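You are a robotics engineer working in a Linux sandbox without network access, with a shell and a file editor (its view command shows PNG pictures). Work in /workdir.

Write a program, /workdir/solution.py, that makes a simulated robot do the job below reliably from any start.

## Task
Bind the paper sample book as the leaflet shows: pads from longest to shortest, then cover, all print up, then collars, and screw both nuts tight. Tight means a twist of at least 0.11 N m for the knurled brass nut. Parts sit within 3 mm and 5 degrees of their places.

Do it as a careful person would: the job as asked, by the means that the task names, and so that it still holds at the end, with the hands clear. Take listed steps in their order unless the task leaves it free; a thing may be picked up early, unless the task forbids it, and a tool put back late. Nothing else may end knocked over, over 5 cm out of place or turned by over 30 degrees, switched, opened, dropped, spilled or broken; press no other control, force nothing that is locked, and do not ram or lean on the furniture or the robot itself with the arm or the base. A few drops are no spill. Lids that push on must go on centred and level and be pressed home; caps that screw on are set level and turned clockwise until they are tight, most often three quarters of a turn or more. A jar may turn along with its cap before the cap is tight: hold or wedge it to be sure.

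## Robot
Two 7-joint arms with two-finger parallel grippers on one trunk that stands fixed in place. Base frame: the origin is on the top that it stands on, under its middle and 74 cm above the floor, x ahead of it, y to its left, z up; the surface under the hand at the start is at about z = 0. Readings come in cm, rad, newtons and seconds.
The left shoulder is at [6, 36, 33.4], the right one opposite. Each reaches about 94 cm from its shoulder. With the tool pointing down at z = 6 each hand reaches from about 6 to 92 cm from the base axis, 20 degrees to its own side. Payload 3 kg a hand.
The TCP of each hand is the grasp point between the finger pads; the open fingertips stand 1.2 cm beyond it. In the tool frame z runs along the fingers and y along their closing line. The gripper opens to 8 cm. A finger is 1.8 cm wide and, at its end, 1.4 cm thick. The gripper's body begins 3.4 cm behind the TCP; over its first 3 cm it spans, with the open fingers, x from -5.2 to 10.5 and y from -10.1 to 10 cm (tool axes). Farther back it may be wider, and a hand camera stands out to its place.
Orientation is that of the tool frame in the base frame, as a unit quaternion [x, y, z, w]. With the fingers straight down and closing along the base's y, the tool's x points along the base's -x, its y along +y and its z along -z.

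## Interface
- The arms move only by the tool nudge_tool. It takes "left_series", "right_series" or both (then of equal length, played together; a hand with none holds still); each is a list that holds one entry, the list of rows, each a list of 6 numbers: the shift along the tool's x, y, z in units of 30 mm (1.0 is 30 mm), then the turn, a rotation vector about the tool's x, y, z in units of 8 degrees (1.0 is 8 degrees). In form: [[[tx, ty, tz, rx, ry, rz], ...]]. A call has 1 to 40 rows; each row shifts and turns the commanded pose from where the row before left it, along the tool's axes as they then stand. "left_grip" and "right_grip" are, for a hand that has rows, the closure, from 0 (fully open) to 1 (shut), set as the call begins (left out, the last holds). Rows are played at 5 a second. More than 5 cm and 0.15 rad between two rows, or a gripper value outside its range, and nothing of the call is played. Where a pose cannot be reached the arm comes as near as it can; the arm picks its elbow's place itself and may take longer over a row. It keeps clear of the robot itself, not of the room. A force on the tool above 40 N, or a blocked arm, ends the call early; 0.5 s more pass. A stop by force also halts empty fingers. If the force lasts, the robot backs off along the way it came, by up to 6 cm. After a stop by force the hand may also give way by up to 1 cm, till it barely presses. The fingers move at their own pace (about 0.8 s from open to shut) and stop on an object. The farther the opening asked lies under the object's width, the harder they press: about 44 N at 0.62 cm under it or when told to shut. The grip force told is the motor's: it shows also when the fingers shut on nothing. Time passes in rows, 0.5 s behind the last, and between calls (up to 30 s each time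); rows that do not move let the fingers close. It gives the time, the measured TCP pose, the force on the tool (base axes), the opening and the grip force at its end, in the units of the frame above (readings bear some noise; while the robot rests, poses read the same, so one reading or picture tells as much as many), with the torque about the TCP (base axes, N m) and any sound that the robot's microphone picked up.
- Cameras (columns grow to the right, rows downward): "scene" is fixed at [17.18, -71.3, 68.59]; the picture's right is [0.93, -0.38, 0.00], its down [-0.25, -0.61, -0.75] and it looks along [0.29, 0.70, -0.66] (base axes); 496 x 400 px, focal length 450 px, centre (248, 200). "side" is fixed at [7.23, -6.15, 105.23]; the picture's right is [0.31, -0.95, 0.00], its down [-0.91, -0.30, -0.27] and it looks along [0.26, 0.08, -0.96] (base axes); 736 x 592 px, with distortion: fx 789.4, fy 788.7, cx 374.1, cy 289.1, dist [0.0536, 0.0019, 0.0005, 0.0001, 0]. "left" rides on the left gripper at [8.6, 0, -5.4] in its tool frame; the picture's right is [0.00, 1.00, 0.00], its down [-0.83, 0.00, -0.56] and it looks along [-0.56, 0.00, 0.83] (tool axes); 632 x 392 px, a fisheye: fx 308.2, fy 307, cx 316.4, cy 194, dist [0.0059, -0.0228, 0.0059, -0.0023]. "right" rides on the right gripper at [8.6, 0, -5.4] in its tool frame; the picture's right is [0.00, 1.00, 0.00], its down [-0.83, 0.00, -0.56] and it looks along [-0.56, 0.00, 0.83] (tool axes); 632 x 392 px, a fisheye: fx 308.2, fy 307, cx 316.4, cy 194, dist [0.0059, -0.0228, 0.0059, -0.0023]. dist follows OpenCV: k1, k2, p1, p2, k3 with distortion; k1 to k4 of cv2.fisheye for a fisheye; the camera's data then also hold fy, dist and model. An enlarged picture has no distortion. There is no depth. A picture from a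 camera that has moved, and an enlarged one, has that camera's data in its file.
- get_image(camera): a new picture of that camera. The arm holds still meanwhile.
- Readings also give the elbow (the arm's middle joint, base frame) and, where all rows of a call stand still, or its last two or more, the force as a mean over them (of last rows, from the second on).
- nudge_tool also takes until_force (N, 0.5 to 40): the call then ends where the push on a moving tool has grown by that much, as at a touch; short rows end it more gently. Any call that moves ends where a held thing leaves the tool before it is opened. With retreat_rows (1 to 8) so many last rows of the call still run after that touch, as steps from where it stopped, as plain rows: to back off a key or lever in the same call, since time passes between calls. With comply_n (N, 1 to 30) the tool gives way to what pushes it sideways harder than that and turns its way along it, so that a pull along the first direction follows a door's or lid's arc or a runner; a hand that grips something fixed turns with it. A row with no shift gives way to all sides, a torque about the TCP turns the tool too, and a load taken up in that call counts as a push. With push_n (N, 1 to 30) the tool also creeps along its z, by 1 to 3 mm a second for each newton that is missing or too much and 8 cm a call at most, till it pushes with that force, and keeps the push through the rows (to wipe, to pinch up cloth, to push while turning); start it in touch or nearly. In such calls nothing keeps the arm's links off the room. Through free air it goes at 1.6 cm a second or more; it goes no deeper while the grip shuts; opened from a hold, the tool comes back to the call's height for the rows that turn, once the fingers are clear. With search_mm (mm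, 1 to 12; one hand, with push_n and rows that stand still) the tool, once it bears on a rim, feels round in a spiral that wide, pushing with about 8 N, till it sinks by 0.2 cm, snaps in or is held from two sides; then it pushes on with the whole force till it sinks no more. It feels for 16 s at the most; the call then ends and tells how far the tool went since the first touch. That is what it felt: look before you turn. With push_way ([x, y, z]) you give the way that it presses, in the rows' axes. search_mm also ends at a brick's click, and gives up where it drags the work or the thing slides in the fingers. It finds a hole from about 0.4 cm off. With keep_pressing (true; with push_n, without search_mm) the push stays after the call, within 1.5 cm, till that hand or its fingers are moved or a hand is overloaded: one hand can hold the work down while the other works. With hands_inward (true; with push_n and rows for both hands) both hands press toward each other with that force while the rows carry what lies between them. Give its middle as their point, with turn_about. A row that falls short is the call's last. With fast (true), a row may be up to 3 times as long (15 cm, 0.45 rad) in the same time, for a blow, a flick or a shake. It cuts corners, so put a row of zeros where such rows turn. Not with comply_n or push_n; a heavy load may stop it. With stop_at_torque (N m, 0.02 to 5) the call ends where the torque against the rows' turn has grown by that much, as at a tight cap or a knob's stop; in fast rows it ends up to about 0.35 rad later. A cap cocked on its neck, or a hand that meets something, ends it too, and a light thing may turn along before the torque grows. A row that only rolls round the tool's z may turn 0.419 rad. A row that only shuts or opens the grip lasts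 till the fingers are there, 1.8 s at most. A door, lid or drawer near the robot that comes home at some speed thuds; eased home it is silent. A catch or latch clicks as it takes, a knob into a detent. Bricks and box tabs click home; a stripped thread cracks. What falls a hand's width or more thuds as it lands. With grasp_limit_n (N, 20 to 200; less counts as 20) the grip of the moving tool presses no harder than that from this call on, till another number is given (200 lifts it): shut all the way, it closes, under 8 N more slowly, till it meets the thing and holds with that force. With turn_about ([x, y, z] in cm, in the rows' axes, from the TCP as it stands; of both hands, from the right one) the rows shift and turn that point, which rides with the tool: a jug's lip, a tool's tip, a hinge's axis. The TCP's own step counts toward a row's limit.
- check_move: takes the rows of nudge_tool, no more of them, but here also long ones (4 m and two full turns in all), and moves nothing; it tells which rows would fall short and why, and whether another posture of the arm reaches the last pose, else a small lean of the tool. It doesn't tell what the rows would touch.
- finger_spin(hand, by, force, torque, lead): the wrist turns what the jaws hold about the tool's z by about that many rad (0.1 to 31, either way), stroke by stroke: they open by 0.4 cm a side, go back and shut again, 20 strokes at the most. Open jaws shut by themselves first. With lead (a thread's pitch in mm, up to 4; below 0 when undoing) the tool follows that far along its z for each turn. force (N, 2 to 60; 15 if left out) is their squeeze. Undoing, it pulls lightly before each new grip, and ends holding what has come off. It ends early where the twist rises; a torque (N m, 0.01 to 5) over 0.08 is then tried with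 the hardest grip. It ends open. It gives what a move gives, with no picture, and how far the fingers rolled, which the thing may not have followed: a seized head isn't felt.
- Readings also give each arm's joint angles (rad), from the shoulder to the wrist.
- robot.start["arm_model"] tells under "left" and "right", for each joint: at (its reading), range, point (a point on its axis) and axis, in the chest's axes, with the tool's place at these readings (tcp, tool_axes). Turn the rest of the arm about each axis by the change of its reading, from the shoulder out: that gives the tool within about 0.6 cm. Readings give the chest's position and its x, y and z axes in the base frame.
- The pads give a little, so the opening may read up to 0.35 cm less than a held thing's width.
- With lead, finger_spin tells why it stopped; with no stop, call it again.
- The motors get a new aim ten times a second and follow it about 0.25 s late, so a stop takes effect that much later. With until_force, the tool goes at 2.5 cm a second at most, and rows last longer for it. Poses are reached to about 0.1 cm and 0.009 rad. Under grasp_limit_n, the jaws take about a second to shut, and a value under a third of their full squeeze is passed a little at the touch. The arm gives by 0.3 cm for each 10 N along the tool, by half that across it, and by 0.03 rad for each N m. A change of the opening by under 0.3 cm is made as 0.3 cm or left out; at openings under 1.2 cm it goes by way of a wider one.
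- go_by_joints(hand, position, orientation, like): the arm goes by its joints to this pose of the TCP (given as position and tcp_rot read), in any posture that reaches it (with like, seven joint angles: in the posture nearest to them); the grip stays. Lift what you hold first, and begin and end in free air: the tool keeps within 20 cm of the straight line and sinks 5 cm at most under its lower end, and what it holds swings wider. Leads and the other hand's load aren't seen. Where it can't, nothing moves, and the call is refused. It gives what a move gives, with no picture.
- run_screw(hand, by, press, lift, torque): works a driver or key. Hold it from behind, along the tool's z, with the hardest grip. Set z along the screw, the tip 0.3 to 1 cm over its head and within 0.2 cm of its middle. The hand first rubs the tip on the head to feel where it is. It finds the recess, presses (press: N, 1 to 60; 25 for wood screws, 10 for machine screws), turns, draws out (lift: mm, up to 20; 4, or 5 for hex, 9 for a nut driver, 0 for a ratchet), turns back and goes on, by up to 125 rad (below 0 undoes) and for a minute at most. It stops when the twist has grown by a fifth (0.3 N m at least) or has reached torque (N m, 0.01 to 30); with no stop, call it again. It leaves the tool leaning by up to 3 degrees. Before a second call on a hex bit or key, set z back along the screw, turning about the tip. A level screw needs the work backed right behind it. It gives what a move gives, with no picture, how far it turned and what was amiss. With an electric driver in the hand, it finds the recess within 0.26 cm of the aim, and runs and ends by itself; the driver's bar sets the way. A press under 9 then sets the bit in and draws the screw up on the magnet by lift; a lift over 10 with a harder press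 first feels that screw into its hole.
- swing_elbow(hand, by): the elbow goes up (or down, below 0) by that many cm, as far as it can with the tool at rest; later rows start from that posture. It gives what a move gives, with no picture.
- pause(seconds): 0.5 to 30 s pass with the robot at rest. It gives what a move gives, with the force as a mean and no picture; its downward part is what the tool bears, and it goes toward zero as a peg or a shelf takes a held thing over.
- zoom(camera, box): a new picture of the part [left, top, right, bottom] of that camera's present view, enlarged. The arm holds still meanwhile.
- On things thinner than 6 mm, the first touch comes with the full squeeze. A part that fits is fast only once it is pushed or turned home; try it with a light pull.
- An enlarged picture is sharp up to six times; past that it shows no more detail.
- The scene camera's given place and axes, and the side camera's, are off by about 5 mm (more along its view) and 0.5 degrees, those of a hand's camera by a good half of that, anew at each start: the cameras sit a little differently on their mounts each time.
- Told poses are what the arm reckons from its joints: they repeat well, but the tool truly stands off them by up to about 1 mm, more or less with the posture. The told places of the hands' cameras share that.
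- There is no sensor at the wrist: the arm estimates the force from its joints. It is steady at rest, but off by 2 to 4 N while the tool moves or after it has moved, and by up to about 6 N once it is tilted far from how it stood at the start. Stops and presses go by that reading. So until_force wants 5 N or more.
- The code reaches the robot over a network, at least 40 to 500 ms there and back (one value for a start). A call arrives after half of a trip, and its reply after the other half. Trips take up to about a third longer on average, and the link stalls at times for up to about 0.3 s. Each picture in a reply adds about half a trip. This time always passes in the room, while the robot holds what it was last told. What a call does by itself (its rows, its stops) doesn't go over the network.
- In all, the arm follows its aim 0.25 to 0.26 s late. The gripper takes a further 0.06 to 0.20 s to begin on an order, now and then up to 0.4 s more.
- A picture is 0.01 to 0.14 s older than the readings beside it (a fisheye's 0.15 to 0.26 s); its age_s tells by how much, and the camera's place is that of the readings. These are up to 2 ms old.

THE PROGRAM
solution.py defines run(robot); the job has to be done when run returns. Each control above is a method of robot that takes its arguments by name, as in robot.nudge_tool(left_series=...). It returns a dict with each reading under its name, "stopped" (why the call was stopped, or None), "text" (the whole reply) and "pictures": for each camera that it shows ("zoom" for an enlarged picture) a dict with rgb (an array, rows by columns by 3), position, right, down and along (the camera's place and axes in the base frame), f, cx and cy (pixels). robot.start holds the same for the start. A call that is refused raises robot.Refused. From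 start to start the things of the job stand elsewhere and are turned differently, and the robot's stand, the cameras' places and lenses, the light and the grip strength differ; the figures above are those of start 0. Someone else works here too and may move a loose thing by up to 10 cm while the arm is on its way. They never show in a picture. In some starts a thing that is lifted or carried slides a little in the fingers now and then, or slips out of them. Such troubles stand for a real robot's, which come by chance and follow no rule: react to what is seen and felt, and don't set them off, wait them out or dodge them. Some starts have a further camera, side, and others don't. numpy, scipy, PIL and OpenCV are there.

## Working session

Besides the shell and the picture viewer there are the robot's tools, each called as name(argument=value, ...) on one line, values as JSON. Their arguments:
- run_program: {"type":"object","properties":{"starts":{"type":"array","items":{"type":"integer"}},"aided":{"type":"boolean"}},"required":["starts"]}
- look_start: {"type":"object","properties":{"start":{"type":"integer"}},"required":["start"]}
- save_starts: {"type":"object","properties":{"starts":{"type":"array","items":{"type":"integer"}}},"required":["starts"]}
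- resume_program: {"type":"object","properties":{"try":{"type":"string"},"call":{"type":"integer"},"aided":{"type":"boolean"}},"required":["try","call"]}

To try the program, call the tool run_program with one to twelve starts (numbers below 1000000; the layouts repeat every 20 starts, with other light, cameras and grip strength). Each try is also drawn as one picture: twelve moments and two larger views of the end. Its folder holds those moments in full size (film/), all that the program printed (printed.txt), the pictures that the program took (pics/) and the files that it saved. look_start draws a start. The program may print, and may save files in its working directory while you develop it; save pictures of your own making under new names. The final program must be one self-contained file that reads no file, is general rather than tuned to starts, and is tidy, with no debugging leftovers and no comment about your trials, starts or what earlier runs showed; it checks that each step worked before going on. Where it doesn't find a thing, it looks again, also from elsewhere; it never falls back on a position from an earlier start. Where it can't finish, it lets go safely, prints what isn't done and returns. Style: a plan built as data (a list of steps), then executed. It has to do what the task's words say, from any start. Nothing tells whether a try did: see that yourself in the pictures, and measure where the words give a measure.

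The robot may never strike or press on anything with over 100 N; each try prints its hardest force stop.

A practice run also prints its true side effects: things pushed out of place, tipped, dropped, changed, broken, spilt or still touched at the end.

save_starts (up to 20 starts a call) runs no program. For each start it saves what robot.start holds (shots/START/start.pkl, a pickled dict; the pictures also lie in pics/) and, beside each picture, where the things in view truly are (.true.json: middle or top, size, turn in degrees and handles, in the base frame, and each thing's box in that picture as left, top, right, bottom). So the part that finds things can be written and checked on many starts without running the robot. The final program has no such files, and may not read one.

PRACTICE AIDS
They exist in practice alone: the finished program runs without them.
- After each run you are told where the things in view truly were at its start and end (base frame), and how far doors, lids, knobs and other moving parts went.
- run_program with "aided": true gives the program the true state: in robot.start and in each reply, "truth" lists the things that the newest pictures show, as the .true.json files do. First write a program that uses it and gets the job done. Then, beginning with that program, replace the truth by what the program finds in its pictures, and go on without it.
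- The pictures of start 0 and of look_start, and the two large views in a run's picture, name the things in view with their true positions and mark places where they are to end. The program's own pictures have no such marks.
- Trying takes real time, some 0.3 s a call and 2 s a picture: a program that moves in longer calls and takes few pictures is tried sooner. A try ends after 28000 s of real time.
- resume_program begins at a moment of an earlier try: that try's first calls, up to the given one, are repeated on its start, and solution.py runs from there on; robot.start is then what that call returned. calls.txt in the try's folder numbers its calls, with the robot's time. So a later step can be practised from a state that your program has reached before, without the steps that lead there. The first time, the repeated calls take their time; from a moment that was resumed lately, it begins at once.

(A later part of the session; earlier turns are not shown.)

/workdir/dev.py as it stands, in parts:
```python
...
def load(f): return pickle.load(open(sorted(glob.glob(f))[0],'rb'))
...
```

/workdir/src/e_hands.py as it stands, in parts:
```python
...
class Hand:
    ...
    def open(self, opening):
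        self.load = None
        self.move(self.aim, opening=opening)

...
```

run_program(starts=[200,201,202,203,204,205], aided=false)

```text
start 200: the program ran to its end; ended at 1358 s after 907 calls; force stops 0; side effects: none; picture: runs/048_start200/film.png
truly, at the start (base frame, cm): back board with posts middle [29.5, 2.0, 3.9], turned -90.0 degrees; purple paper pad middle [32.2, 30.5, 1.9], turned -90.0 degrees; blue paper pad middle [40.8, -26.5, 1.9], turned -90.0 degrees; green paper pad middle [23.6, -26.5, 1.9], turned -90.0 degrees; yellow paper pad middle [49.4, 30.5, 1.9], turned -90.0 degrees; orange paper pad middle [49.4, -26.5, 1.9], turned -90.0 degrees; red paper pad middle [23.6, 30.5, 1.9], turned -90.0 degrees; pink paper pad middle [40.8, 30.5, 1.9], turned -90.0 degrees; white paper pad middle [32.2, -26.5, 1.9], turned -90.0 degrees; front cover middle [45.5, 11.7, 1.8], turned -86.0 degrees; steel collar middle [46.7, -6.5, 1.2], turned -113.0 degrees; steel collar middle [39.5, -5.0, 0.4], turned 124.0 degrees; knurled brass nut middle [49.3, -2.6, 1.5], turned -127.0 degrees; knurled brass nut middle [49.9, 1.1, 1.5], turned 22.0 degrees; sample book leaflet middle [62.6, 2.0, 13.3], turned -90.0 degrees; left pad board middle [36.5, 30.5, 0.8], turned -90.0 degrees
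truly, at the end (base frame, cm): back board with posts middle [29.4, 2.6, 3.9], turned -88.0 degrees; purple paper pad middle [29.4, 2.8, 1.0], turned -88.0 degrees; blue paper pad middle [29.4, 3.5, 1.6], turned -88.0 degrees; green paper pad middle [29.3, 4.2, 2.2], turned -89.0 degrees; yellow paper pad middle [29.3, 4.9, 2.8], turned -88.0 degrees; orange paper pad middle [29.3, 5.6, 3.4], turned -88.0 degrees; red paper pad middle [29.3, 6.3, 3.9], turned -88.0 degrees; pink paper pad middle [29.3, 7.0, 4.5], turned -88.0 degrees; white paper pad middle [29.2, 7.7, 5.1], turned -88.0 degrees; front cover middle [29.2, 8.4, 5.6], turned -88.0 degrees; steel collar middle [27.4, 11.4, 6.1], turned -18.0 degrees; steel collar middle [30.9, 11.4, 6.1], turned 82.0 degrees; knurled brass nut middle [30.9, 11.5, 7.2], turned 68.0 degrees; knurled brass nut middle [27.3, 11.3, 7.2], turned -115.0 degrees; teal t-shirt middle [43.4, -58.0, 3.0], its own corners (two of the hem, then the upper outer ends) [[35.6, -55.9, 0.2], [42.2, -60.9, 0.5], [42.1, -66.6, 0.1], [37.8, -49.1, 0.1]], the middle of its top edge [53.2, -60.5, 0.9], 18% lying open
put on the green pad: the green pad slipped out of the fingers
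put on the yellow pad: the yellow pad slipped out of the fingers
put on the cover: the fingers did not close on the cover
The first nut stood a twist of 0.29 N m.
The second nut stood a twist of 0.31 N m.
The book is bound and both nuts are tight.

start 201: the program ran to its end; ended at 1035 s after 816 calls; force stops 0; side effects: none; picture: runs/048_start201/film.png
truly, at the start (base frame, cm): back board with posts middle [29.5, 2.0, 3.9], turned -90.0 degrees; purple paper pad middle [32.0, 29.0, 1.9], turned -89.0 degrees; blue paper pad middle [41.2, -27.9, 1.9], turned -89.0 degrees; green paper pad middle [24.0, -28.1, 1.9], turned -89.0 degrees; yellow paper pad middle [49.2, 29.2, 1.9], turned -89.0 degrees; orange paper pad middle [49.8, -27.8, 1.9], turned -89.0 degrees; red paper pad middle [23.4, 28.9, 1.9], turned -89.0 degrees; pink paper pad middle [40.6, 29.1, 1.9], turned -89.0 degrees; white paper pad middle [32.6, -28.0, 1.9], turned -89.0 degrees; front cover middle [44.0, 10.5, 1.8], turned -90.0 degrees; steel collar middle [49.3, 14.6, 0.4], turned -59.0 degrees; steel collar middle [40.5, 0.5, 1.2], turned -143.0 degrees; knurled brass nut middle [38.8, -6.1, 0.7], turned 23.0 degrees; knurled brass nut middle [49.9, -13.2, 0.7], turned -116.0 degrees; left pad board middle [36.3, 29.0, 0.8], turned -89.0 degrees; sample book leaflet middle [62.7, 0.8, 13.3], turned -89.0 degrees
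truly, at the end (base frame, cm): back board with posts middle [29.6, 2.3, 3.9], turned -91.0 degrees; purple paper pad middle [29.6, 2.5, 1.0], turned -91.0 degrees; blue paper pad middle [29.6, 3.2, 1.6], turned -91.0 degrees; green paper pad middle [29.7, 3.8, 2.2], turned -91.0 degrees; yellow paper pad middle [29.6, 4.6, 2.8], turned -91.0 degrees; orange paper pad middle [29.6, 5.3, 3.3], turned -91.0 degrees; red paper pad middle [29.7, 6.0, 3.9], turned -91.0 degrees; pink paper pad middle [29.7, 6.7, 4.5], turned -91.0 degrees; white paper pad middle [29.7, 7.4, 5.1], turned -91.0 degrees; front cover middle [29.8, 8.1, 5.6], turned -91.0 degrees; steel collar middle [31.6, 11.0, 6.1], turned -110.0 degrees; steel collar middle [28.0, 11.2, 6.1], turned 171.0 degrees; knurled brass nut middle [28.0, 11.1, 7.2], turned -127.0 degrees; knurled brass nut middle [31.6, 11.0, 7.2], turned 65.0 degrees; teal t-shirt middle [43.4, -58.0, 3.0], its own corners (two of the hem, then the upper outer ends) [[35.6, -55.9, 0.2], [42.2, -60.9, 0.5], [42.1, -66.6, 0.1], [37.8, -49.1, 0.1]], the middle of its top edge [53.2, -60.5, 0.9], 18% lying open
The first nut stood a twist of 0.27 N m.
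The second nut stood a twist of 0.19 N m.
The book is bound and both nuts are tight.

start 202: the program ran to its end; ended at 1326 s after 902 calls; force stops 0; side effects: none; picture: runs/048_start202/film.png
truly, at the start (base frame, cm): back board with posts middle [29.5, 2.0, 3.9], turned -90.0 degrees; purple paper pad middle [32.2, 30.5, 1.9], turned -90.0 degrees; blue paper pad middle [40.8, -26.5, 1.9], turned -90.0 degrees; green paper pad middle [23.6, -26.5, 1.9], turned -90.0 degrees; yellow paper pad middle [49.4, 30.5, 1.9], turned -90.0 degrees; orange paper pad middle [49.4, -26.5, 1.9], turned -90.0 degrees; red paper pad middle [23.6, 30.5, 1.9], turned -90.0 degrees; pink paper pad middle [40.8, 30.5, 1.9], turned -90.0 degrees; white paper pad middle [32.2, -26.5, 1.9], turned -90.0 degrees; front cover middle [45.3, 10.7, 1.8], turned -93.0 degrees; steel collar middle [40.1, -5.1, 0.7], turned -91.0 degrees; steel collar middle [42.8, -8.5, 1.2], turned -74.0 degrees; knurled brass nut middle [48.1, -3.8, 1.5], turned -80.0 degrees; knurled brass nut middle [42.0, 2.9, 1.5], turned -87.0 degrees; sample book leaflet middle [62.6, 2.0, 13.3], turned -90.0 degrees; left pad board middle [36.5, 30.5, 0.8], turned -90.0 degrees
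truly, at the end (base frame, cm): back board with posts middle [29.6, 1.9, 3.9], turned -92.0 degrees; purple paper pad middle [29.6, 2.1, 1.0], turned -92.0 degrees; blue paper pad middle [29.6, 2.8, 1.6], turned -92.0 degrees; green paper pad middle [29.6, 3.6, 2.2], turned -92.0 degrees; yellow paper pad middle [29.7, 4.3, 2.8], turned -92.0 degrees; orange paper pad middle [29.7, 4.9, 3.3], turned -92.0 degrees; red paper pad middle [29.7, 5.6, 3.9], turned -92.0 degrees; pink paper pad middle [29.8, 6.3, 4.5], turned -92.0 degrees; white paper pad middle [29.8, 7.0, 5.1], turned -92.0 degrees; front cover middle [29.8, 7.7, 5.6], turned -91.0 degrees; steel collar middle [31.7, 10.6, 6.1], turned -19.0 degrees; steel collar middle [28.1, 10.8, 6.1], turned -106.0 degrees; knurled brass nut middle [28.1, 10.8, 7.2], turned 123.0 degrees; knurled brass nut middle [31.7, 10.7, 7.2], turned 51.0 degrees; teal t-shirt middle [43.3, -58.0, 3.0], its own corners (two of the hem, then the upper outer ends) [[35.6, -55.9, 0.2], [42.2, -60.9, 0.5], [42.1, -66.6, 0.1], [37.8, -49.1, 0.1]], the middle of its top edge [53.2, -60.5, 0.9], 18% lying open
put on the green pad: the green pad slipped out of the fingers
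The first nut stood a twist of 0.19 N m.
The second nut stood a twist of 0.22 N m.
The book is bound and both nuts are tight.

start 203: the program ran to its end; ended at 1305 s after 867 calls; force stops 0; side effects: none; picture: runs/048_start203/film.png
truly, at the start (base frame, cm): back board with posts middle [29.5, 2.0, 3.9], turned -90.0 degrees; purple paper pad middle [32.2, 30.5, 1.9], turned -90.0 degrees; blue paper pad middle [40.8, -26.5, 1.9], turned -90.0 degrees; green paper pad middle [23.6, -26.5, 1.9], turned -90.0 degrees; yellow paper pad middle [49.4, 30.5, 1.9], turned -90.0 degrees; orange paper pad middle [49.4, -26.5, 1.9], turned -90.0 degrees; red paper pad middle [23.6, 30.5, 1.9], turned -90.0 degrees; pink paper pad middle [40.8, 30.5, 1.9], turned -90.0 degrees; white paper pad middle [32.2, -26.5, 1.9], turned -90.0 degrees; front cover middle [44.0, 10.5, 1.8], turned -90.0 degrees; steel collar middle [39.7, 2.6, 0.7], turned 87.0 degrees; steel collar middle [49.0, -12.7, 0.4], turned 134.0 degrees; knurled brass nut middle [49.0, -4.4, 0.7], turned 35.0 degrees; knurled brass nut middle [38.3, -3.2, 0.7], turned -31.0 degrees; sample book leaflet middle [62.6, 2.0, 13.3], turned -90.0 degrees; right pad board middle [36.5, -26.5, 0.8], turned -90.0 degrees
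truly, at the end (base frame, cm): back board with posts middle [29.3, 2.1, 3.9], turned -92.0 degrees; purple paper pad middle [29.3, 2.3, 1.0], turned -92.0 degrees; blue paper pad middle [29.4, 3.0, 1.6], turned -92.0 degrees; green paper pad middle [29.4, 3.7, 2.2], turned -92.0 degrees; yellow paper pad middle [29.4, 4.3, 2.8], turned -93.0 degrees; orange paper pad middle [29.5, 5.1, 3.4], turned -92.0 degrees; red paper pad middle [29.5, 5.8, 3.9], turned -92.0 degrees; pink paper pad middle [29.5, 6.4, 4.5], turned -92.0 degrees; white paper pad middle [29.6, 7.2, 5.1], turned -92.0 degrees; front cover middle [29.5, 7.8, 5.6], turned -92.0 degrees; steel collar middle [31.5, 10.8, 6.1], turned -67.0 degrees; steel collar middle [27.9, 10.9, 6.1], turned 92.0 degrees; knurled brass nut middle [31.5, 10.8, 7.2], turned -131.0 degrees; knurled brass nut middle [27.9, 11.0, 7.2], turned -168.0 degrees; teal t-shirt middle [43.3, -58.0, 3.0], its own corners (two of the hem, then the upper outer ends) [[35.6, -55.9, 0.2], [42.2, -60.9, 0.5], [42.1, -66.6, 0.1], [37.8, -49.1, 0.1]], the middle of its top edge [53.2, -60.5, 0.9], 18% lying open
The first nut stood a twist of 0.20 N m.
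The second nut stood a twist of 0.19 N m.
The book is bound and both nuts are tight.

start 204: the program ran to its end; ended at 1214 s after 980 calls; force stops 0; side effects: none; picture: runs/048_start204/film.png
truly, at the start (base frame, cm): back board with posts middle [29.5, -3.0, 3.9], turned -90.0 degrees; purple paper pad middle [32.2, 25.5, 1.9], turned -90.0 degrees; blue paper pad middle [40.8, -31.5, 1.9], turned -90.0 degrees; green paper pad middle [23.6, -31.5, 1.9], turned -90.0 degrees; yellow paper pad middle [49.4, 25.5, 1.9], turned -90.0 degrees; orange paper pad middle [49.4, -31.5, 1.9], turned -90.0 degrees; red paper pad middle [23.6, 25.5, 1.9], turned -90.0 degrees; pink paper pad middle [40.8, 25.5, 1.9], turned -90.0 degrees; white paper pad middle [32.2, -31.5, 1.9], turned -90.0 degrees; front cover middle [44.0, 5.5, 1.8], turned -90.0 degrees; steel collar middle [39.2, -7.0, 0.4], turned 12.0 degrees; steel collar middle [41.9, 12.3, 0.4], turned -18.0 degrees; knurled brass nut middle [41.3, -11.5, 1.5], turned -43.0 degrees; knurled brass nut middle [49.3, -17.0, 0.7], turned -2.0 degrees; right pad board middle [36.5, -31.5, 0.8], turned -90.0 degrees; sample book leaflet middle [62.6, -3.0, 13.3], turned -90.0 degrees
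truly, at the end (base frame, cm): back board with posts middle [29.5, -2.8, 3.9], turned -93.0 degrees; purple paper pad middle [29.5, -2.6, 1.0], turned -93.0 degrees; blue paper pad middle [29.5, -1.9, 1.6], turned -93.0 degrees; green paper pad middle [29.6, -1.2, 2.2], turned -93.0 degrees; yellow paper pad middle [29.7, -0.5, 2.8], turned -93.0 degrees; orange paper pad middle [29.7, 0.2, 3.3], turned -93.0 degrees; red paper pad middle [29.8, 0.9, 3.9], turned -93.0 degrees; pink paper pad middle [29.8, 1.5, 4.5], turned -93.0 degrees; white paper pad middle [29.9, 2.3, 5.1], turned -92.0 degrees; front cover middle [29.9, 2.9, 5.6], turned -93.0 degrees; steel collar middle [31.8, 5.9, 6.1], turned -110.0 degrees; steel collar middle [28.2, 6.1, 6.1], turned 26.0 degrees; knurled brass nut middle [28.2, 6.1, 7.2], turned 168.0 degrees; knurled brass nut middle [31.8, 5.9, 7.2], turned 151.0 degrees; teal t-shirt middle [43.4, -63.0, 3.0], its own corners (two of the hem, then the upper outer ends) [[35.6, -60.9, 0.2], [42.2, -65.9, 0.5], [42.1, -71.6, 0.1], [37.8, -54.1, 0.1]], the middle of its top edge [53.2, -65.5, 0.9], 18% lying open
The first nut stood a twist of 0.31 N m.
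The second nut stood a twist of 0.19 N m.
The book is bound and both nuts are tight.

start 205: the program ran to its end; ended at 1440 s after 843 calls; force stops 0; side effects: none; picture: runs/048_start205/film.png
truly, at the start (base frame, cm): back board with posts middle [29.8, -4.4, 3.9], turned -87.0 degrees; purple paper pad middle [32.2, 25.5, 1.9], turned -90.0 degrees; blue paper pad middle [40.8, -31.5, 1.9], turned -90.0 degrees; green paper pad middle [23.6, -31.5, 1.9], turned -90.0 degrees; yellow paper pad middle [49.4, 25.5, 1.9], turned -90.0 degrees; orange paper pad middle [49.4, -31.5, 1.9], turned -90.0 degrees; red paper pad middle [23.6, 25.5, 1.9], turned -90.0 degrees; pink paper pad middle [40.8, 25.5, 1.9], turned -90.0 degrees; white paper pad middle [32.2, -31.5, 1.9], turned -90.0 degrees; front cover middle [44.8, 6.1, 1.8], turned -93.0 degrees; steel collar middle [47.0, -9.2, 1.2], turned -62.0 degrees; steel collar middle [41.1, -5.0, 1.2], turned -103.0 degrees; knurled brass nut middle [40.8, -17.9, 0.7], turned 9.0 degrees; knurled brass nut middle [47.9, -17.6, 0.7], turned 100.0 degrees; sample book leaflet middle [62.6, -3.0, 13.3], turned -90.0 degrees; right pad board middle [36.5, -31.5, 0.8], turned -90.0 degrees
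truly, at the end (base frame, cm): back board with posts middle [30.0, -4.5, 3.9], turned -86.0 degrees; purple paper pad middle [29.9, -4.4, 1.0], turned -86.0 degrees; blue paper pad middle [29.9, -3.6, 1.6], turned -86.0 degrees; green paper pad middle [29.9, -3.0, 2.2], turned -86.0 degrees; yellow paper pad middle [29.9, -2.2, 2.8], turned -86.0 degrees; orange paper pad middle [29.8, -1.5, 3.3], turned -86.0 degrees; red paper pad middle [29.7, -0.8, 3.9], turned -87.0 degrees; pink paper pad middle [29.7, -0.1, 4.5], turned -87.0 degrees; white paper pad middle [29.6, 0.5, 5.1], turned -87.0 degrees; front cover middle [29.6, 1.2, 5.6], turned -86.0 degrees; steel collar middle [31.2, 4.3, 6.1], turned -104.0 degrees; steel collar middle [27.6, 4.1, 6.1], turned -147.0 degrees; knurled brass nut middle [31.2, 4.4, 7.2], turned -119.0 degrees; knurled brass nut middle [27.6, 4.1, 7.2], turned -41.0 degrees; teal t-shirt middle [43.4, -63.0, 3.0], its own corners (two of the hem, then the upper outer ends) [[35.6, -60.9, 0.2], [42.2, -65.9, 0.5], [42.1, -71.6, 0.1], [37.8, -54.1, 0.1]], the middle of its top edge [53.2, -65.5, 0.9], 18% lying open
The first nut stood a twist of 0.17 N m.
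The second nut stood a twist of 0.26 N m.
The book is bound and both nuts are tight.
```

View /workdir/runs/048_start200/film.png

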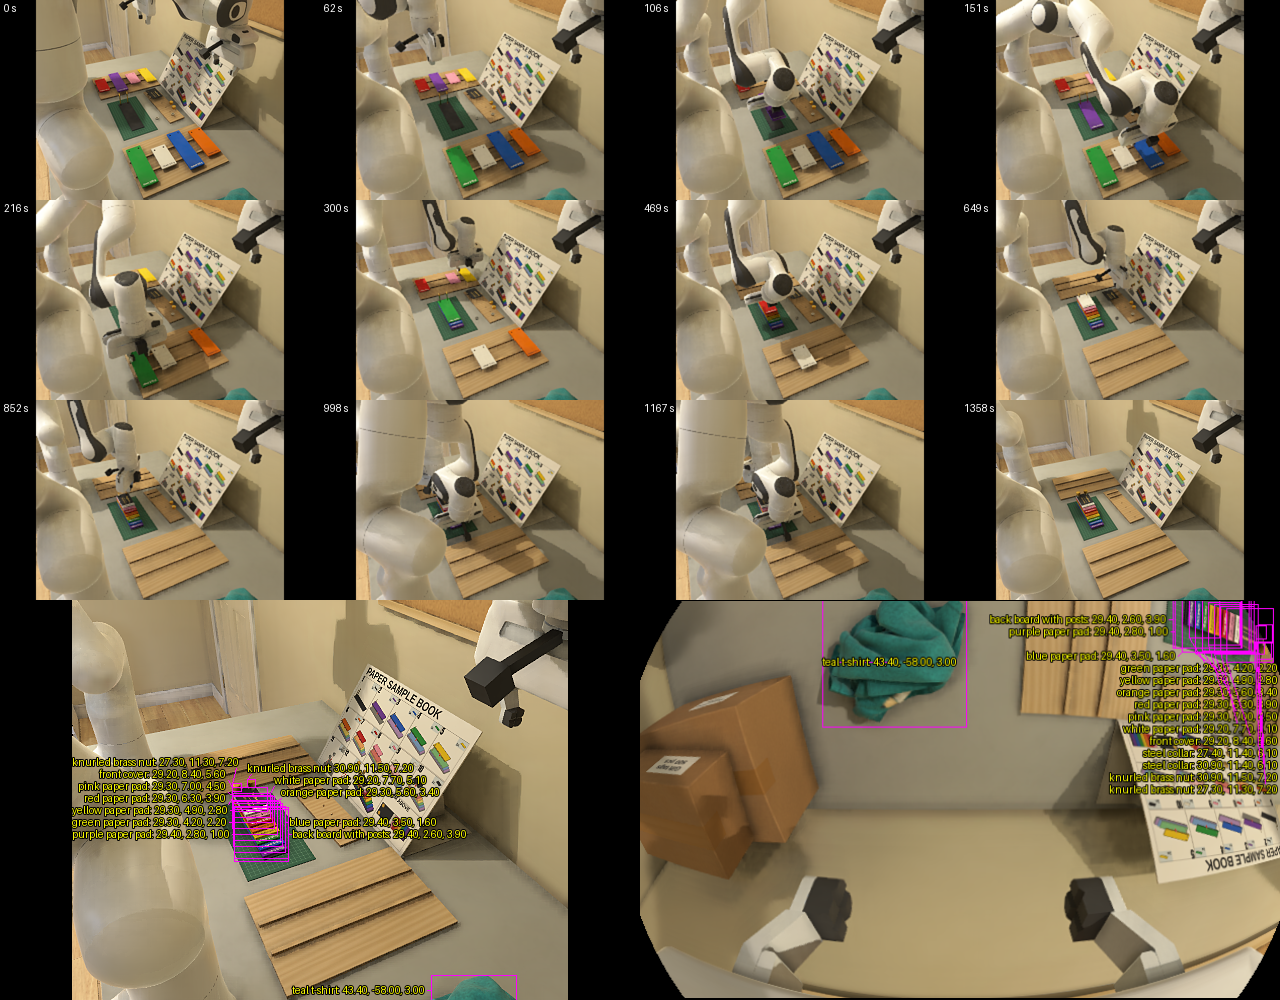

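```bash
cd /workdir; ls runs/048_start200 runs/048_start200/film; cat runs/048_start200/printed.txt; ls runs/048_start200/pics | tail -8; cat lastviews.py
```

```text
runs/048_start200:
calls.txt
film
film.png
pics
printed.txt
solution.py

runs/048_start200/film:
00_0s.png
01_62s.png
02_106s.png
03_151s.png
04_216s.png
05_300s.png
06_469s.png
07_649s.png
08_852s.png
09_998s.png
10_1167s.png
11_1358s.png
put on the green pad: the green pad slipped out of the fingers
put on the yellow pad: the yellow pad slipped out of the fingers
put on the cover: the fingers did not close on the cover
The first nut stood a twist of 0.29 N m.
The second nut stood a twist of 0.31 N m.
The book is bound and both nuts are tight.
894_zoom.json
894_zoom.png
895_zoom.json
895_zoom.png
901_zoom.json
901_zoom.png
931_zoom.json
931_zoom.png
import sys,glob,re,cv2,numpy as np
# last N find_sheet overlays' newest view, plus end film
rows=[]
for run in sys.argv[1:]:
    d=glob.glob('runs/%s'%run)[0]; L=open(d+'/log.txt').read().splitlines()
    i=max(k for k,l in enumerate(L) if 'TESTDROP' in l or 'slipped' in l)
    ns=[re.match(r'\s+fit(\d+)',l).group(1) for l in L[i:] if 'match_sheet<find_sheet' in l][:3]
    import pickle
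    ims=[]
    for n in ns:
        im=cv2.imread(glob.glob(d+'/dbg/%s_*.jpg'%n)[0]); im=im[:,:632]; ims.append(cv2.resize(im,(400,248)))
    while len(ims)<3: ims.append(ims[-1]*0)
    f=cv2.imread(sorted(glob.glob(d+'/film/*.png'))[-1])[110:290,170:460]; ims.append(cv2.resize(f,(400,248)))
    rows.append(np.hstack(ims))
cv2.imwrite('/tmp/a.jpg',np.vstack(rows))
```

```bash
cd /workdir; ls runs/048_start200/pics | grep -v zoom | tail -4; cat runs/048_start200/pics/$(ls runs/048_start200/pics | grep left.json | tail -1); cat > books.py <<'E'
import sys,glob,json,cv2,numpy as np
ims=[]
for d in sorted(glob.glob('runs/%s_start*'%sys.argv[1])):
    for j in sorted(glob.glob(d+'/pics/*_left.json'),key=lambda s:int(s.split('/')[-1].split('_')[0]))[::-1]:
        c=json.load(open(j))
        if c['position'][2]>33 and abs(c['position'][1])<2: break
    im=cv2.imread(j.replace('.json','.png'))
    crop=cv2.resize(im[120:300,170:460],None,fx=2.2,fy=2.2,interpolation=cv2.INTER_CUBIC)
    cv2.putText(crop,d[5:],(4,20),0,0.7,(255,255,255),2); ims.append(crop)
while len(ims)%2: ims.append(ims[0]*0)
cv2.imwrite('/tmp/books.jpg',np.vstack([np.hstack(ims[i:i+2]) for i in range(0,len(ims),2)]))
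E
python3 books.py 048
```

```text
710_left.json
710_left.png
740_left.json
740_left.png
{"position": [15.38, -0.17, 35.46], "right": [-0.003, 1.0, 0.0014], "down": [0.8293, 0.0016, 0.5589], "along": [0.5589, 0.0028, -0.8293], "f": 308.2, "cx": 316.4, "cy": 194.0, "fy": 307.0, "dist": [0.0059, -0.0228, 0.0059, -0.0023], "model": "fisheye", "age_s": 0.219}
```

View /tmp/books.jpg

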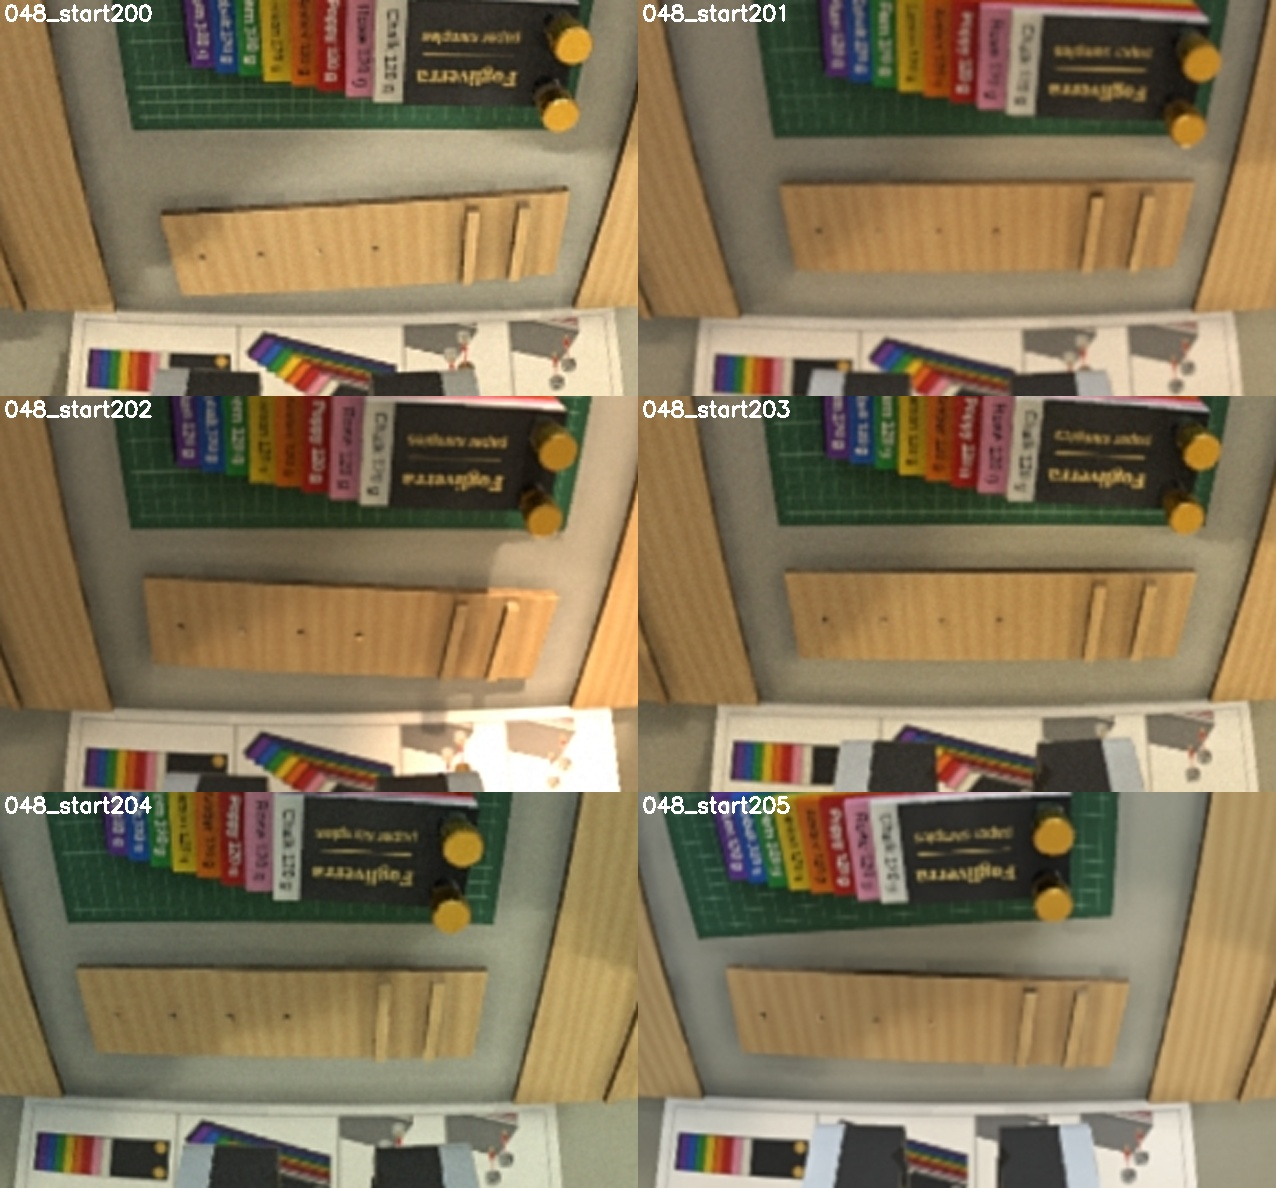

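run_program(starts=[206,207,208,209,210,211,212], aided=false)

```text
start 206: the program ran to its end; ended at 1418 s after 906 calls; force stops 0; side effects: none; picture: runs/049_start206/film.png
truly, at the start (base frame, cm): back board with posts middle [29.5, 7.0, 3.9], turned -90.0 degrees; purple paper pad middle [31.4, 34.1, 1.9], turned -89.0 degrees; blue paper pad middle [41.1, -22.7, 1.9], turned -89.0 degrees; green paper pad middle [23.9, -23.0, 1.9], turned -89.0 degrees; yellow paper pad middle [48.6, 34.5, 1.9], turned -89.0 degrees; orange paper pad middle [49.7, -22.5, 1.9], turned -89.0 degrees; red paper pad middle [22.8, 34.0, 1.9], turned -89.0 degrees; pink paper pad middle [40.0, 34.3, 1.9], turned -89.0 degrees; white paper pad middle [32.5, -22.8, 1.9], turned -89.0 degrees; front cover middle [44.0, 15.5, 1.8], turned -90.0 degrees; steel collar middle [39.2, -7.9, 0.4], turned 150.0 degrees; steel collar middle [49.5, 13.6, 0.4], turned -99.0 degrees; knurled brass nut middle [49.5, 19.5, 0.7], turned 167.0 degrees; knurled brass nut middle [38.9, 2.9, 0.7], turned 19.0 degrees; left pad board middle [35.7, 34.2, 0.8], turned -89.0 degrees; sample book leaflet middle [62.4, 6.2, 13.3], turned -89.0 degrees
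truly, at the end (base frame, cm): back board with posts middle [29.3, 6.7, 3.9], turned -93.0 degrees; purple paper pad middle [29.4, 6.9, 1.0], turned -93.0 degrees; blue paper pad middle [29.4, 7.6, 1.6], turned -92.0 degrees; green paper pad middle [29.4, 8.3, 2.2], turned -92.0 degrees; yellow paper pad middle [29.5, 9.0, 2.8], turned -92.0 degrees; orange paper pad middle [29.5, 9.7, 3.3], turned -92.0 degrees; red paper pad middle [29.6, 10.4, 3.9], turned -92.0 degrees; pink paper pad middle [29.6, 11.1, 4.5], turned -92.0 degrees; white paper pad middle [29.6, 11.8, 5.1], turned -92.0 degrees; front cover middle [29.6, 12.5, 5.6], turned -92.0 degrees; steel collar middle [27.9, 15.6, 6.1], turned 97.0 degrees; steel collar middle [31.5, 15.4, 6.1], turned -143.0 degrees; knurled brass nut middle [27.9, 15.6, 7.2], turned 17.0 degrees; knurled brass nut middle [31.5, 15.4, 7.2], turned 166.0 degrees; teal t-shirt middle [43.4, -53.0, 3.0], its own corners (two of the hem, then the upper outer ends) [[35.6, -50.9, 0.2], [42.2, -55.9, 0.5], [42.1, -61.6, 0.1], [37.8, -44.1, 0.1]], the middle of its top edge [53.2, -55.5, 0.9], 18% lying open
run the first nut down: the right hand did not get through: it fell short
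run the first nut down: the right hand did not get through: it fell short
The first nut stood a twist of 0.32 N m.
The second nut stood a twist of 0.30 N m.
The book is bound and both nuts are tight.

start 207: the program ran to its end; ended at 1104 s after 782 calls; force stops 0; side effects: none; picture: runs/049_start207/film.png
truly, at the start (base frame, cm): back board with posts middle [29.5, 2.0, 3.9], turned -90.0 degrees; purple paper pad middle [32.2, 30.5, 1.9], turned -90.0 degrees; blue paper pad middle [40.8, -26.5, 1.9], turned -90.0 degrees; green paper pad middle [23.6, -26.5, 1.9], turned -90.0 degrees; yellow paper pad middle [49.4, 30.5, 1.9], turned -90.0 degrees; orange paper pad middle [49.4, -26.5, 1.9], turned -90.0 degrees; red paper pad middle [23.6, 30.5, 1.9], turned -90.0 degrees; pink paper pad middle [40.8, 30.5, 1.9], turned -90.0 degrees; white paper pad middle [32.2, -26.5, 1.9], turned -90.0 degrees; front cover middle [44.0, 10.5, 1.8], turned -90.0 degrees; steel collar middle [49.8, -2.1, 0.4], turned 172.0 degrees; steel collar middle [40.4, -4.1, 1.2], turned 21.0 degrees; knurled brass nut middle [47.3, -10.5, 1.5], turned 164.0 degrees; knurled brass nut middle [39.0, -12.5, 0.7], turned -130.0 degrees; sample book leaflet middle [62.6, 2.0, 13.3], turned -90.0 degrees; right pad board middle [36.5, -26.5, 0.8], turned -90.0 degrees
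truly, at the end (base frame, cm): back board with posts middle [29.4, 2.1, 3.9], turned -92.0 degrees; purple paper pad middle [29.4, 2.3, 1.0], turned -92.0 degrees; blue paper pad middle [29.5, 3.0, 1.6], turned -92.0 degrees; green paper pad middle [29.5, 3.7, 2.2], turned -92.0 degrees; yellow paper pad middle [29.5, 4.4, 2.8], turned -92.0 degrees; orange paper pad middle [29.6, 5.1, 3.4], turned -92.0 degrees; red paper pad middle [29.6, 5.8, 4.0], turned -92.0 degrees; pink paper pad middle [29.7, 6.5, 4.5], turned -91.0 degrees; white paper pad middle [29.6, 7.2, 5.1], turned -93.0 degrees; front cover middle [29.6, 7.9, 5.6], turned -92.0 degrees; steel collar middle [28.0, 10.9, 6.1], turned 126.0 degrees; steel collar middle [31.6, 10.8, 6.1], turned -22.0 degrees; knurled brass nut middle [31.6, 10.8, 7.2], turned 58.0 degrees; knurled brass nut middle [28.0, 11.0, 7.3], turned -117.0 degrees; teal t-shirt middle [43.4, -58.0, 3.0], its own corners (two of the hem, then the upper outer ends) [[35.6, -55.9, 0.2], [42.2, -60.9, 0.5], [42.1, -66.6, 0.1], [37.8, -49.1, 0.1]], the middle of its top edge [53.2, -60.5, 0.9], 18% lying open
The first nut stood a twist of 0.20 N m.
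The second nut stood a twist of 0.20 N m.
The book is bound and both nuts are tight.

start 208: the program ran to its end; ended at 1180 s after 794 calls; force stops 0; side effects: none; picture: runs/049_start208/film.png
truly, at the start (base frame, cm): back board with posts middle [29.5, 2.0, 3.9], turned -90.0 degrees; purple paper pad middle [32.2, 30.5, 1.9], turned -90.0 degrees; blue paper pad middle [40.8, -26.5, 1.9], turned -90.0 degrees; green paper pad middle [23.6, -26.5, 1.9], turned -90.0 degrees; yellow paper pad middle [49.4, 30.5, 1.9], turned -90.0 degrees; orange paper pad middle [49.4, -26.5, 1.9], turned -90.0 degrees; red paper pad middle [23.6, 30.5, 1.9], turned -90.0 degrees; pink paper pad middle [40.8, 30.5, 1.9], turned -90.0 degrees; white paper pad middle [32.2, -26.5, 1.9], turned -90.0 degrees; front cover middle [44.0, 10.5, 1.8], turned -90.0 degrees; steel collar middle [47.1, -10.8, 1.2], turned -109.0 degrees; steel collar middle [49.6, 7.9, 0.4], turned -107.0 degrees; knurled brass nut middle [39.2, 0.2, 0.7], turned 68.0 degrees; knurled brass nut middle [38.9, -11.8, 0.7], turned -88.0 degrees; sample book leaflet middle [62.6, 2.0, 13.3], turned -90.0 degrees; left pad board middle [36.5, 30.5, 0.8], turned -90.0 degrees
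truly, at the end (base frame, cm): back board with posts middle [29.5, 2.0, 3.9], turned -91.0 degrees; purple paper pad middle [29.5, 2.2, 1.0], turned -91.0 degrees; blue paper pad middle [29.5, 2.9, 1.6], turned -91.0 degrees; green paper pad middle [29.6, 3.6, 2.2], turned -91.0 degrees; yellow paper pad middle [29.6, 4.3, 2.8], turned -91.0 degrees; orange paper pad middle [29.5, 5.0, 3.4], turned -91.0 degrees; red paper pad middle [29.6, 5.7, 4.0], turned -91.0 degrees; pink paper pad middle [29.6, 6.4, 4.5], turned -91.0 degrees; white paper pad middle [29.6, 7.1, 5.1], turned -91.0 degrees; front cover middle [29.6, 7.8, 5.6], turned -91.0 degrees; steel collar middle [31.4, 10.8, 6.1], turned -153.0 degrees; steel collar middle [27.9, 10.8, 6.1], turned -153.0 degrees; knurled brass nut middle [27.8, 10.8, 7.3], turned -9.0 degrees; knurled brass nut middle [31.4, 10.8, 7.2], turned 143.0 degrees; teal t-shirt middle [43.4, -58.0, 3.0], its own corners (two of the hem, then the upper outer ends) [[35.6, -55.9, 0.2], [42.2, -60.9, 0.5], [42.1, -66.6, 0.1], [37.8, -49.1, 0.1]], the middle of its top edge [53.2, -60.5, 0.9], 18% lying open
The first nut stood a twist of 0.18 N m.
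The second nut stood a twist of 0.21 N m.
The book is bound and both nuts are tight.

start 209: the program ran to its end; ended at 1288 s after 881 calls; force stops 0; side effects: none; picture: runs/049_start209/film.png
truly, at the start (base frame, cm): back board with posts middle [29.5, 2.0, 3.9], turned -90.0 degrees; purple paper pad middle [32.2, 30.5, 1.9], turned -90.0 degrees; blue paper pad middle [40.8, -26.5, 1.9], turned -90.0 degrees; green paper pad middle [23.6, -26.5, 1.9], turned -90.0 degrees; yellow paper pad middle [49.4, 30.5, 1.9], turned -90.0 degrees; orange paper pad middle [49.4, -26.5, 1.9], turned -90.0 degrees; red paper pad middle [23.6, 30.5, 1.9], turned -90.0 degrees; pink paper pad middle [40.8, 30.5, 1.9], turned -90.0 degrees; white paper pad middle [32.2, -26.5, 1.9], turned -90.0 degrees; front cover middle [45.2, 10.3, 1.8], turned -90.0 degrees; steel collar middle [38.4, -11.1, 0.4], turned -98.0 degrees; steel collar middle [46.6, -5.4, 1.2], turned 165.0 degrees; knurled brass nut middle [39.6, 1.5, 0.7], turned 142.0 degrees; knurled brass nut middle [48.5, -2.0, 1.5], turned 17.0 degrees; sample book leaflet middle [62.6, 2.0, 13.3], turned -90.0 degrees; cover board middle [45.2, 1.8, 0.8], turned -90.0 degrees
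truly, at the end (base frame, cm): back board with posts middle [29.4, 1.9, 3.9], turned -89.0 degrees; purple paper pad middle [29.4, 2.1, 1.0], turned -89.0 degrees; blue paper pad middle [29.4, 2.8, 1.6], turned -89.0 degrees; green paper pad middle [29.4, 3.5, 2.2], turned -90.0 degrees; yellow paper pad middle [29.4, 4.2, 2.8], turned -89.0 degrees; orange paper pad middle [29.4, 4.9, 3.4], turned -90.0 degrees; red paper pad middle [29.3, 5.6, 3.9], turned -90.0 degrees; pink paper pad middle [29.4, 6.3, 4.5], turned -89.0 degrees; white paper pad middle [29.4, 7.0, 5.1], turned -90.0 degrees; front cover middle [29.3, 7.7, 5.6], turned -90.0 degrees; steel collar middle [31.1, 10.7, 6.1], turned -130.0 degrees; steel collar middle [27.6, 10.6, 6.1], turned 118.0 degrees; knurled brass nut middle [27.5, 10.7, 7.2], turned 1.0 degrees; knurled brass nut middle [31.1, 10.7, 7.2], turned 176.0 degrees; teal t-shirt middle [43.4, -58.0, 3.0], its own corners (two of the hem, then the upper outer ends) [[35.6, -55.9, 0.2], [42.2, -60.9, 0.5], [42.1, -66.6, 0.1], [37.8, -49.1, 0.1]], the middle of its top edge [53.2, -60.5, 0.9], 18% lying open
The first nut stood a twist of 0.31 N m.
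The second nut stood a twist of 0.22 N m.
The book is bound and both nuts are tight.

start 210: the program ran to its end; ended at 1223 s after 889 calls; force stops 0; side effects: none; picture: runs/049_start210/film.png
truly, at the start (base frame, cm): back board with posts middle [29.5, 2.0, 3.9], turned -90.0 degrees; purple paper pad middle [32.2, 30.5, 1.9], turned -90.0 degrees; blue paper pad middle [40.8, -26.5, 1.9], turned -90.0 degrees; green paper pad middle [23.6, -26.5, 1.9], turned -90.0 degrees; yellow paper pad middle [49.4, 30.5, 1.9], turned -90.0 degrees; orange paper pad middle [49.4, -26.5, 1.9], turned -90.0 degrees; red paper pad middle [23.6, 30.5, 1.9], turned -90.0 degrees; pink paper pad middle [40.8, 30.5, 1.9], turned -90.0 degrees; white paper pad middle [32.2, -26.5, 1.9], turned -90.0 degrees; front cover middle [44.0, 10.5, 1.8], turned -90.0 degrees; steel collar middle [41.1, -12.5, 0.4], turned -54.0 degrees; steel collar middle [47.3, -1.8, 1.2], turned 77.0 degrees; knurled brass nut middle [49.8, 10.9, 0.7], turned 92.0 degrees; knurled brass nut middle [48.9, -13.0, 0.9], turned -146.0 degrees; sample book leaflet middle [62.6, 2.0, 13.3], turned -90.0 degrees; left pad board middle [36.5, 30.5, 0.8], turned -90.0 degrees
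truly, at the end (base frame, cm): back board with posts middle [29.6, 2.1, 3.9], turned -91.0 degrees; purple paper pad middle [29.6, 2.3, 1.0], turned -90.0 degrees; blue paper pad middle [29.6, 3.0, 1.6], turned -90.0 degrees; green paper pad middle [29.6, 3.7, 2.2], turned -90.0 degrees; yellow paper pad middle [29.6, 4.4, 2.8], turned -90.0 degrees; orange paper pad middle [29.6, 5.1, 3.4], turned -91.0 degrees; red paper pad middle [29.7, 5.8, 3.9], turned -90.0 degrees; pink paper pad middle [29.6, 6.5, 4.5], turned -90.0 degrees; white paper pad middle [29.7, 7.2, 5.1], turned -90.0 degrees; front cover middle [29.6, 7.9, 5.6], turned -90.0 degrees; steel collar middle [27.9, 10.9, 6.1], turned 173.0 degrees; steel collar middle [31.4, 10.9, 6.1], turned 25.0 degrees; knurled brass nut middle [27.8, 10.9, 7.2], turned -48.0 degrees; knurled brass nut middle [31.4, 10.9, 7.2], turned -7.0 degrees; teal t-shirt middle [43.4, -58.0, 3.0], its own corners (two of the hem, then the upper outer ends) [[35.6, -55.9, 0.2], [42.2, -60.9, 0.5], [42.1, -66.6, 0.1], [37.8, -49.1, 0.1]], the middle of its top edge [53.2, -60.5, 0.9], 18% lying open
The first nut stood a twist of 0.23 N m.
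The second nut stood a twist of 0.19 N m.
The book is bound and both nuts are tight.

start 211: the program ran to its end; ended at 1508 s after 990 calls; force stops 0; side effects: none; picture: runs/049_start211/film.png
truly, at the start (base frame, cm): back board with posts middle [29.5, -3.0, 3.9], turned -90.0 degrees; purple paper pad middle [32.2, 25.5, 1.9], turned -90.0 degrees; blue paper pad middle [40.8, -31.5, 1.9], turned -90.0 degrees; green paper pad middle [23.6, -31.5, 1.9], turned -90.0 degrees; yellow paper pad middle [49.4, 25.5, 1.9], turned -90.0 degrees; orange paper pad middle [49.4, -31.5, 1.9], turned -90.0 degrees; red paper pad middle [23.6, 25.5, 1.9], turned -90.0 degrees; pink paper pad middle [40.8, 25.5, 1.9], turned -90.0 degrees; white paper pad middle [32.2, -31.5, 1.9], turned -90.0 degrees; front cover middle [44.0, 5.5, 1.8], turned -90.0 degrees; steel collar middle [49.9, -16.9, 0.4], turned 30.0 degrees; steel collar middle [45.4, -8.5, 1.2], turned -55.0 degrees; knurled brass nut middle [49.6, 6.4, 0.7], turned -151.0 degrees; knurled brass nut middle [39.3, -6.1, 0.7], turned -85.0 degrees; sample book leaflet middle [62.6, -3.0, 13.3], turned -90.0 degrees; left pad board middle [36.5, 25.5, 0.8], turned -90.0 degrees
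truly, at the end (base frame, cm): back board with posts middle [29.4, -2.6, 3.9], turned -91.0 degrees; purple paper pad middle [29.4, -2.4, 1.0], turned -90.0 degrees; blue paper pad middle [29.4, -1.7, 1.6], turned -90.0 degrees; green paper pad middle [29.5, -1.1, 2.2], turned -90.0 degrees; yellow paper pad middle [29.4, -0.3, 2.8], turned -90.0 degrees; orange paper pad middle [29.6, 0.4, 3.4], turned -89.0 degrees; red paper pad middle [29.5, 1.0, 4.0], turned -90.0 degrees; pink paper pad middle [29.5, 1.7, 4.6], turned -90.0 degrees; white paper pad middle [29.4, 2.4, 5.1], turned -91.0 degrees; front cover middle [29.5, 3.1, 5.6], turned -90.0 degrees; steel collar middle [31.3, 6.1, 6.1], turned -18.0 degrees; steel collar middle [27.7, 6.1, 6.1], turned -108.0 degrees; knurled brass nut middle [27.7, 6.2, 7.3], turned 166.0 degrees; knurled brass nut middle [31.3, 6.2, 7.3], turned -85.0 degrees; teal t-shirt middle [43.4, -63.0, 3.0], its own corners (two of the hem, then the upper outer ends) [[35.6, -60.9, 0.2], [42.2, -65.9, 0.5], [42.1, -71.6, 0.1], [37.8, -54.1, 0.1]], the middle of its top edge [53.2, -65.5, 0.9], 18% lying open
put on the second nut: the nut slipped out of the fingers
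The first nut stood a twist of 0.15 N m.
The second nut stood a twist of 0.18 N m.
The book is bound and both nuts are tight.

start 212: the program ran to its end; ended at 1300 s after 881 calls; force stops 0; side effects: none; picture: runs/049_start212/film.png
truly, at the start (base frame, cm): back board with posts middle [29.5, 2.0, 3.9], turned -90.0 degrees; purple paper pad middle [32.2, 30.5, 1.9], turned -90.0 degrees; blue paper pad middle [40.8, -26.5, 1.9], turned -90.0 degrees; green paper pad middle [23.6, -26.5, 1.9], turned -90.0 degrees; yellow paper pad middle [49.4, 30.5, 1.9], turned -90.0 degrees; orange paper pad middle [49.4, -26.5, 1.9], turned -90.0 degrees; red paper pad middle [23.6, 30.5, 1.9], turned -90.0 degrees; pink paper pad middle [40.8, 30.5, 1.9], turned -90.0 degrees; white paper pad middle [32.2, -26.5, 1.9], turned -90.0 degrees; front cover middle [44.0, 10.5, 1.8], turned -90.0 degrees; steel collar middle [43.8, 17.0, 0.4], turned 70.0 degrees; steel collar middle [49.7, 16.1, 0.4], turned -142.0 degrees; knurled brass nut middle [38.9, -6.5, 0.7], turned -7.0 degrees; knurled brass nut middle [49.3, 2.7, 0.9], turned -86.0 degrees; sample book leaflet middle [62.6, 2.0, 13.3], turned -90.0 degrees; right pad board middle [36.5, -26.5, 0.8], turned -90.0 degrees
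truly, at the end (base frame, cm): back board with posts middle [29.4, 1.9, 3.9], turned -91.0 degrees; purple paper pad middle [29.4, 2.2, 1.0], turned -91.0 degrees; blue paper pad middle [29.4, 2.8, 1.6], turned -91.0 degrees; green paper pad middle [29.5, 3.5, 2.2], turned -91.0 degrees; yellow paper pad middle [29.5, 4.2, 2.8], turned -91.0 degrees; orange paper pad middle [29.5, 4.9, 3.4], turned -91.0 degrees; red paper pad middle [29.5, 5.6, 3.9], turned -91.0 degrees; pink paper pad middle [29.6, 6.3, 4.5], turned -91.0 degrees; white paper pad middle [29.6, 7.0, 5.1], turned -91.0 degrees; front cover middle [29.6, 7.7, 5.6], turned -91.0 degrees; steel collar middle [27.8, 10.7, 6.1], turned 117.0 degrees; steel collar middle [31.3, 10.7, 6.1], turned 177.0 degrees; knurled brass nut middle [31.4, 10.7, 7.2], turned -154.0 degrees; knurled brass nut middle [27.8, 10.8, 7.2], turned -25.0 degrees; teal t-shirt middle [43.4, -58.0, 3.0], its own corners (two of the hem, then the upper outer ends) [[35.6, -55.9, 0.2], [42.2, -60.9, 0.5], [42.1, -66.6, 0.1], [37.8, -49.1, 0.1]], the middle of its top edge [53.2, -60.5, 0.9], 18% lying open
The first nut stood a twist of 0.20 N m.
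The second nut stood a twist of 0.27 N m.
The book is bound and both nuts are tight.
```

```bash
cd /workdir; head -5 runs/049_start206/calls.txt | cut -c1-300; wc -l runs/049_start206/calls.txt; grep -n -i -E "short|right" runs/049_start206/calls.txt | cut -c1-260 | tail -40
```

```text
1 1.1 s nudge_tool
2 1.4 s check_move
3 5.0 s nudge_tool
4 5.3 s check_move
5 8.5 s nudge_tool
906 runs/049_start206/calls.txt
```

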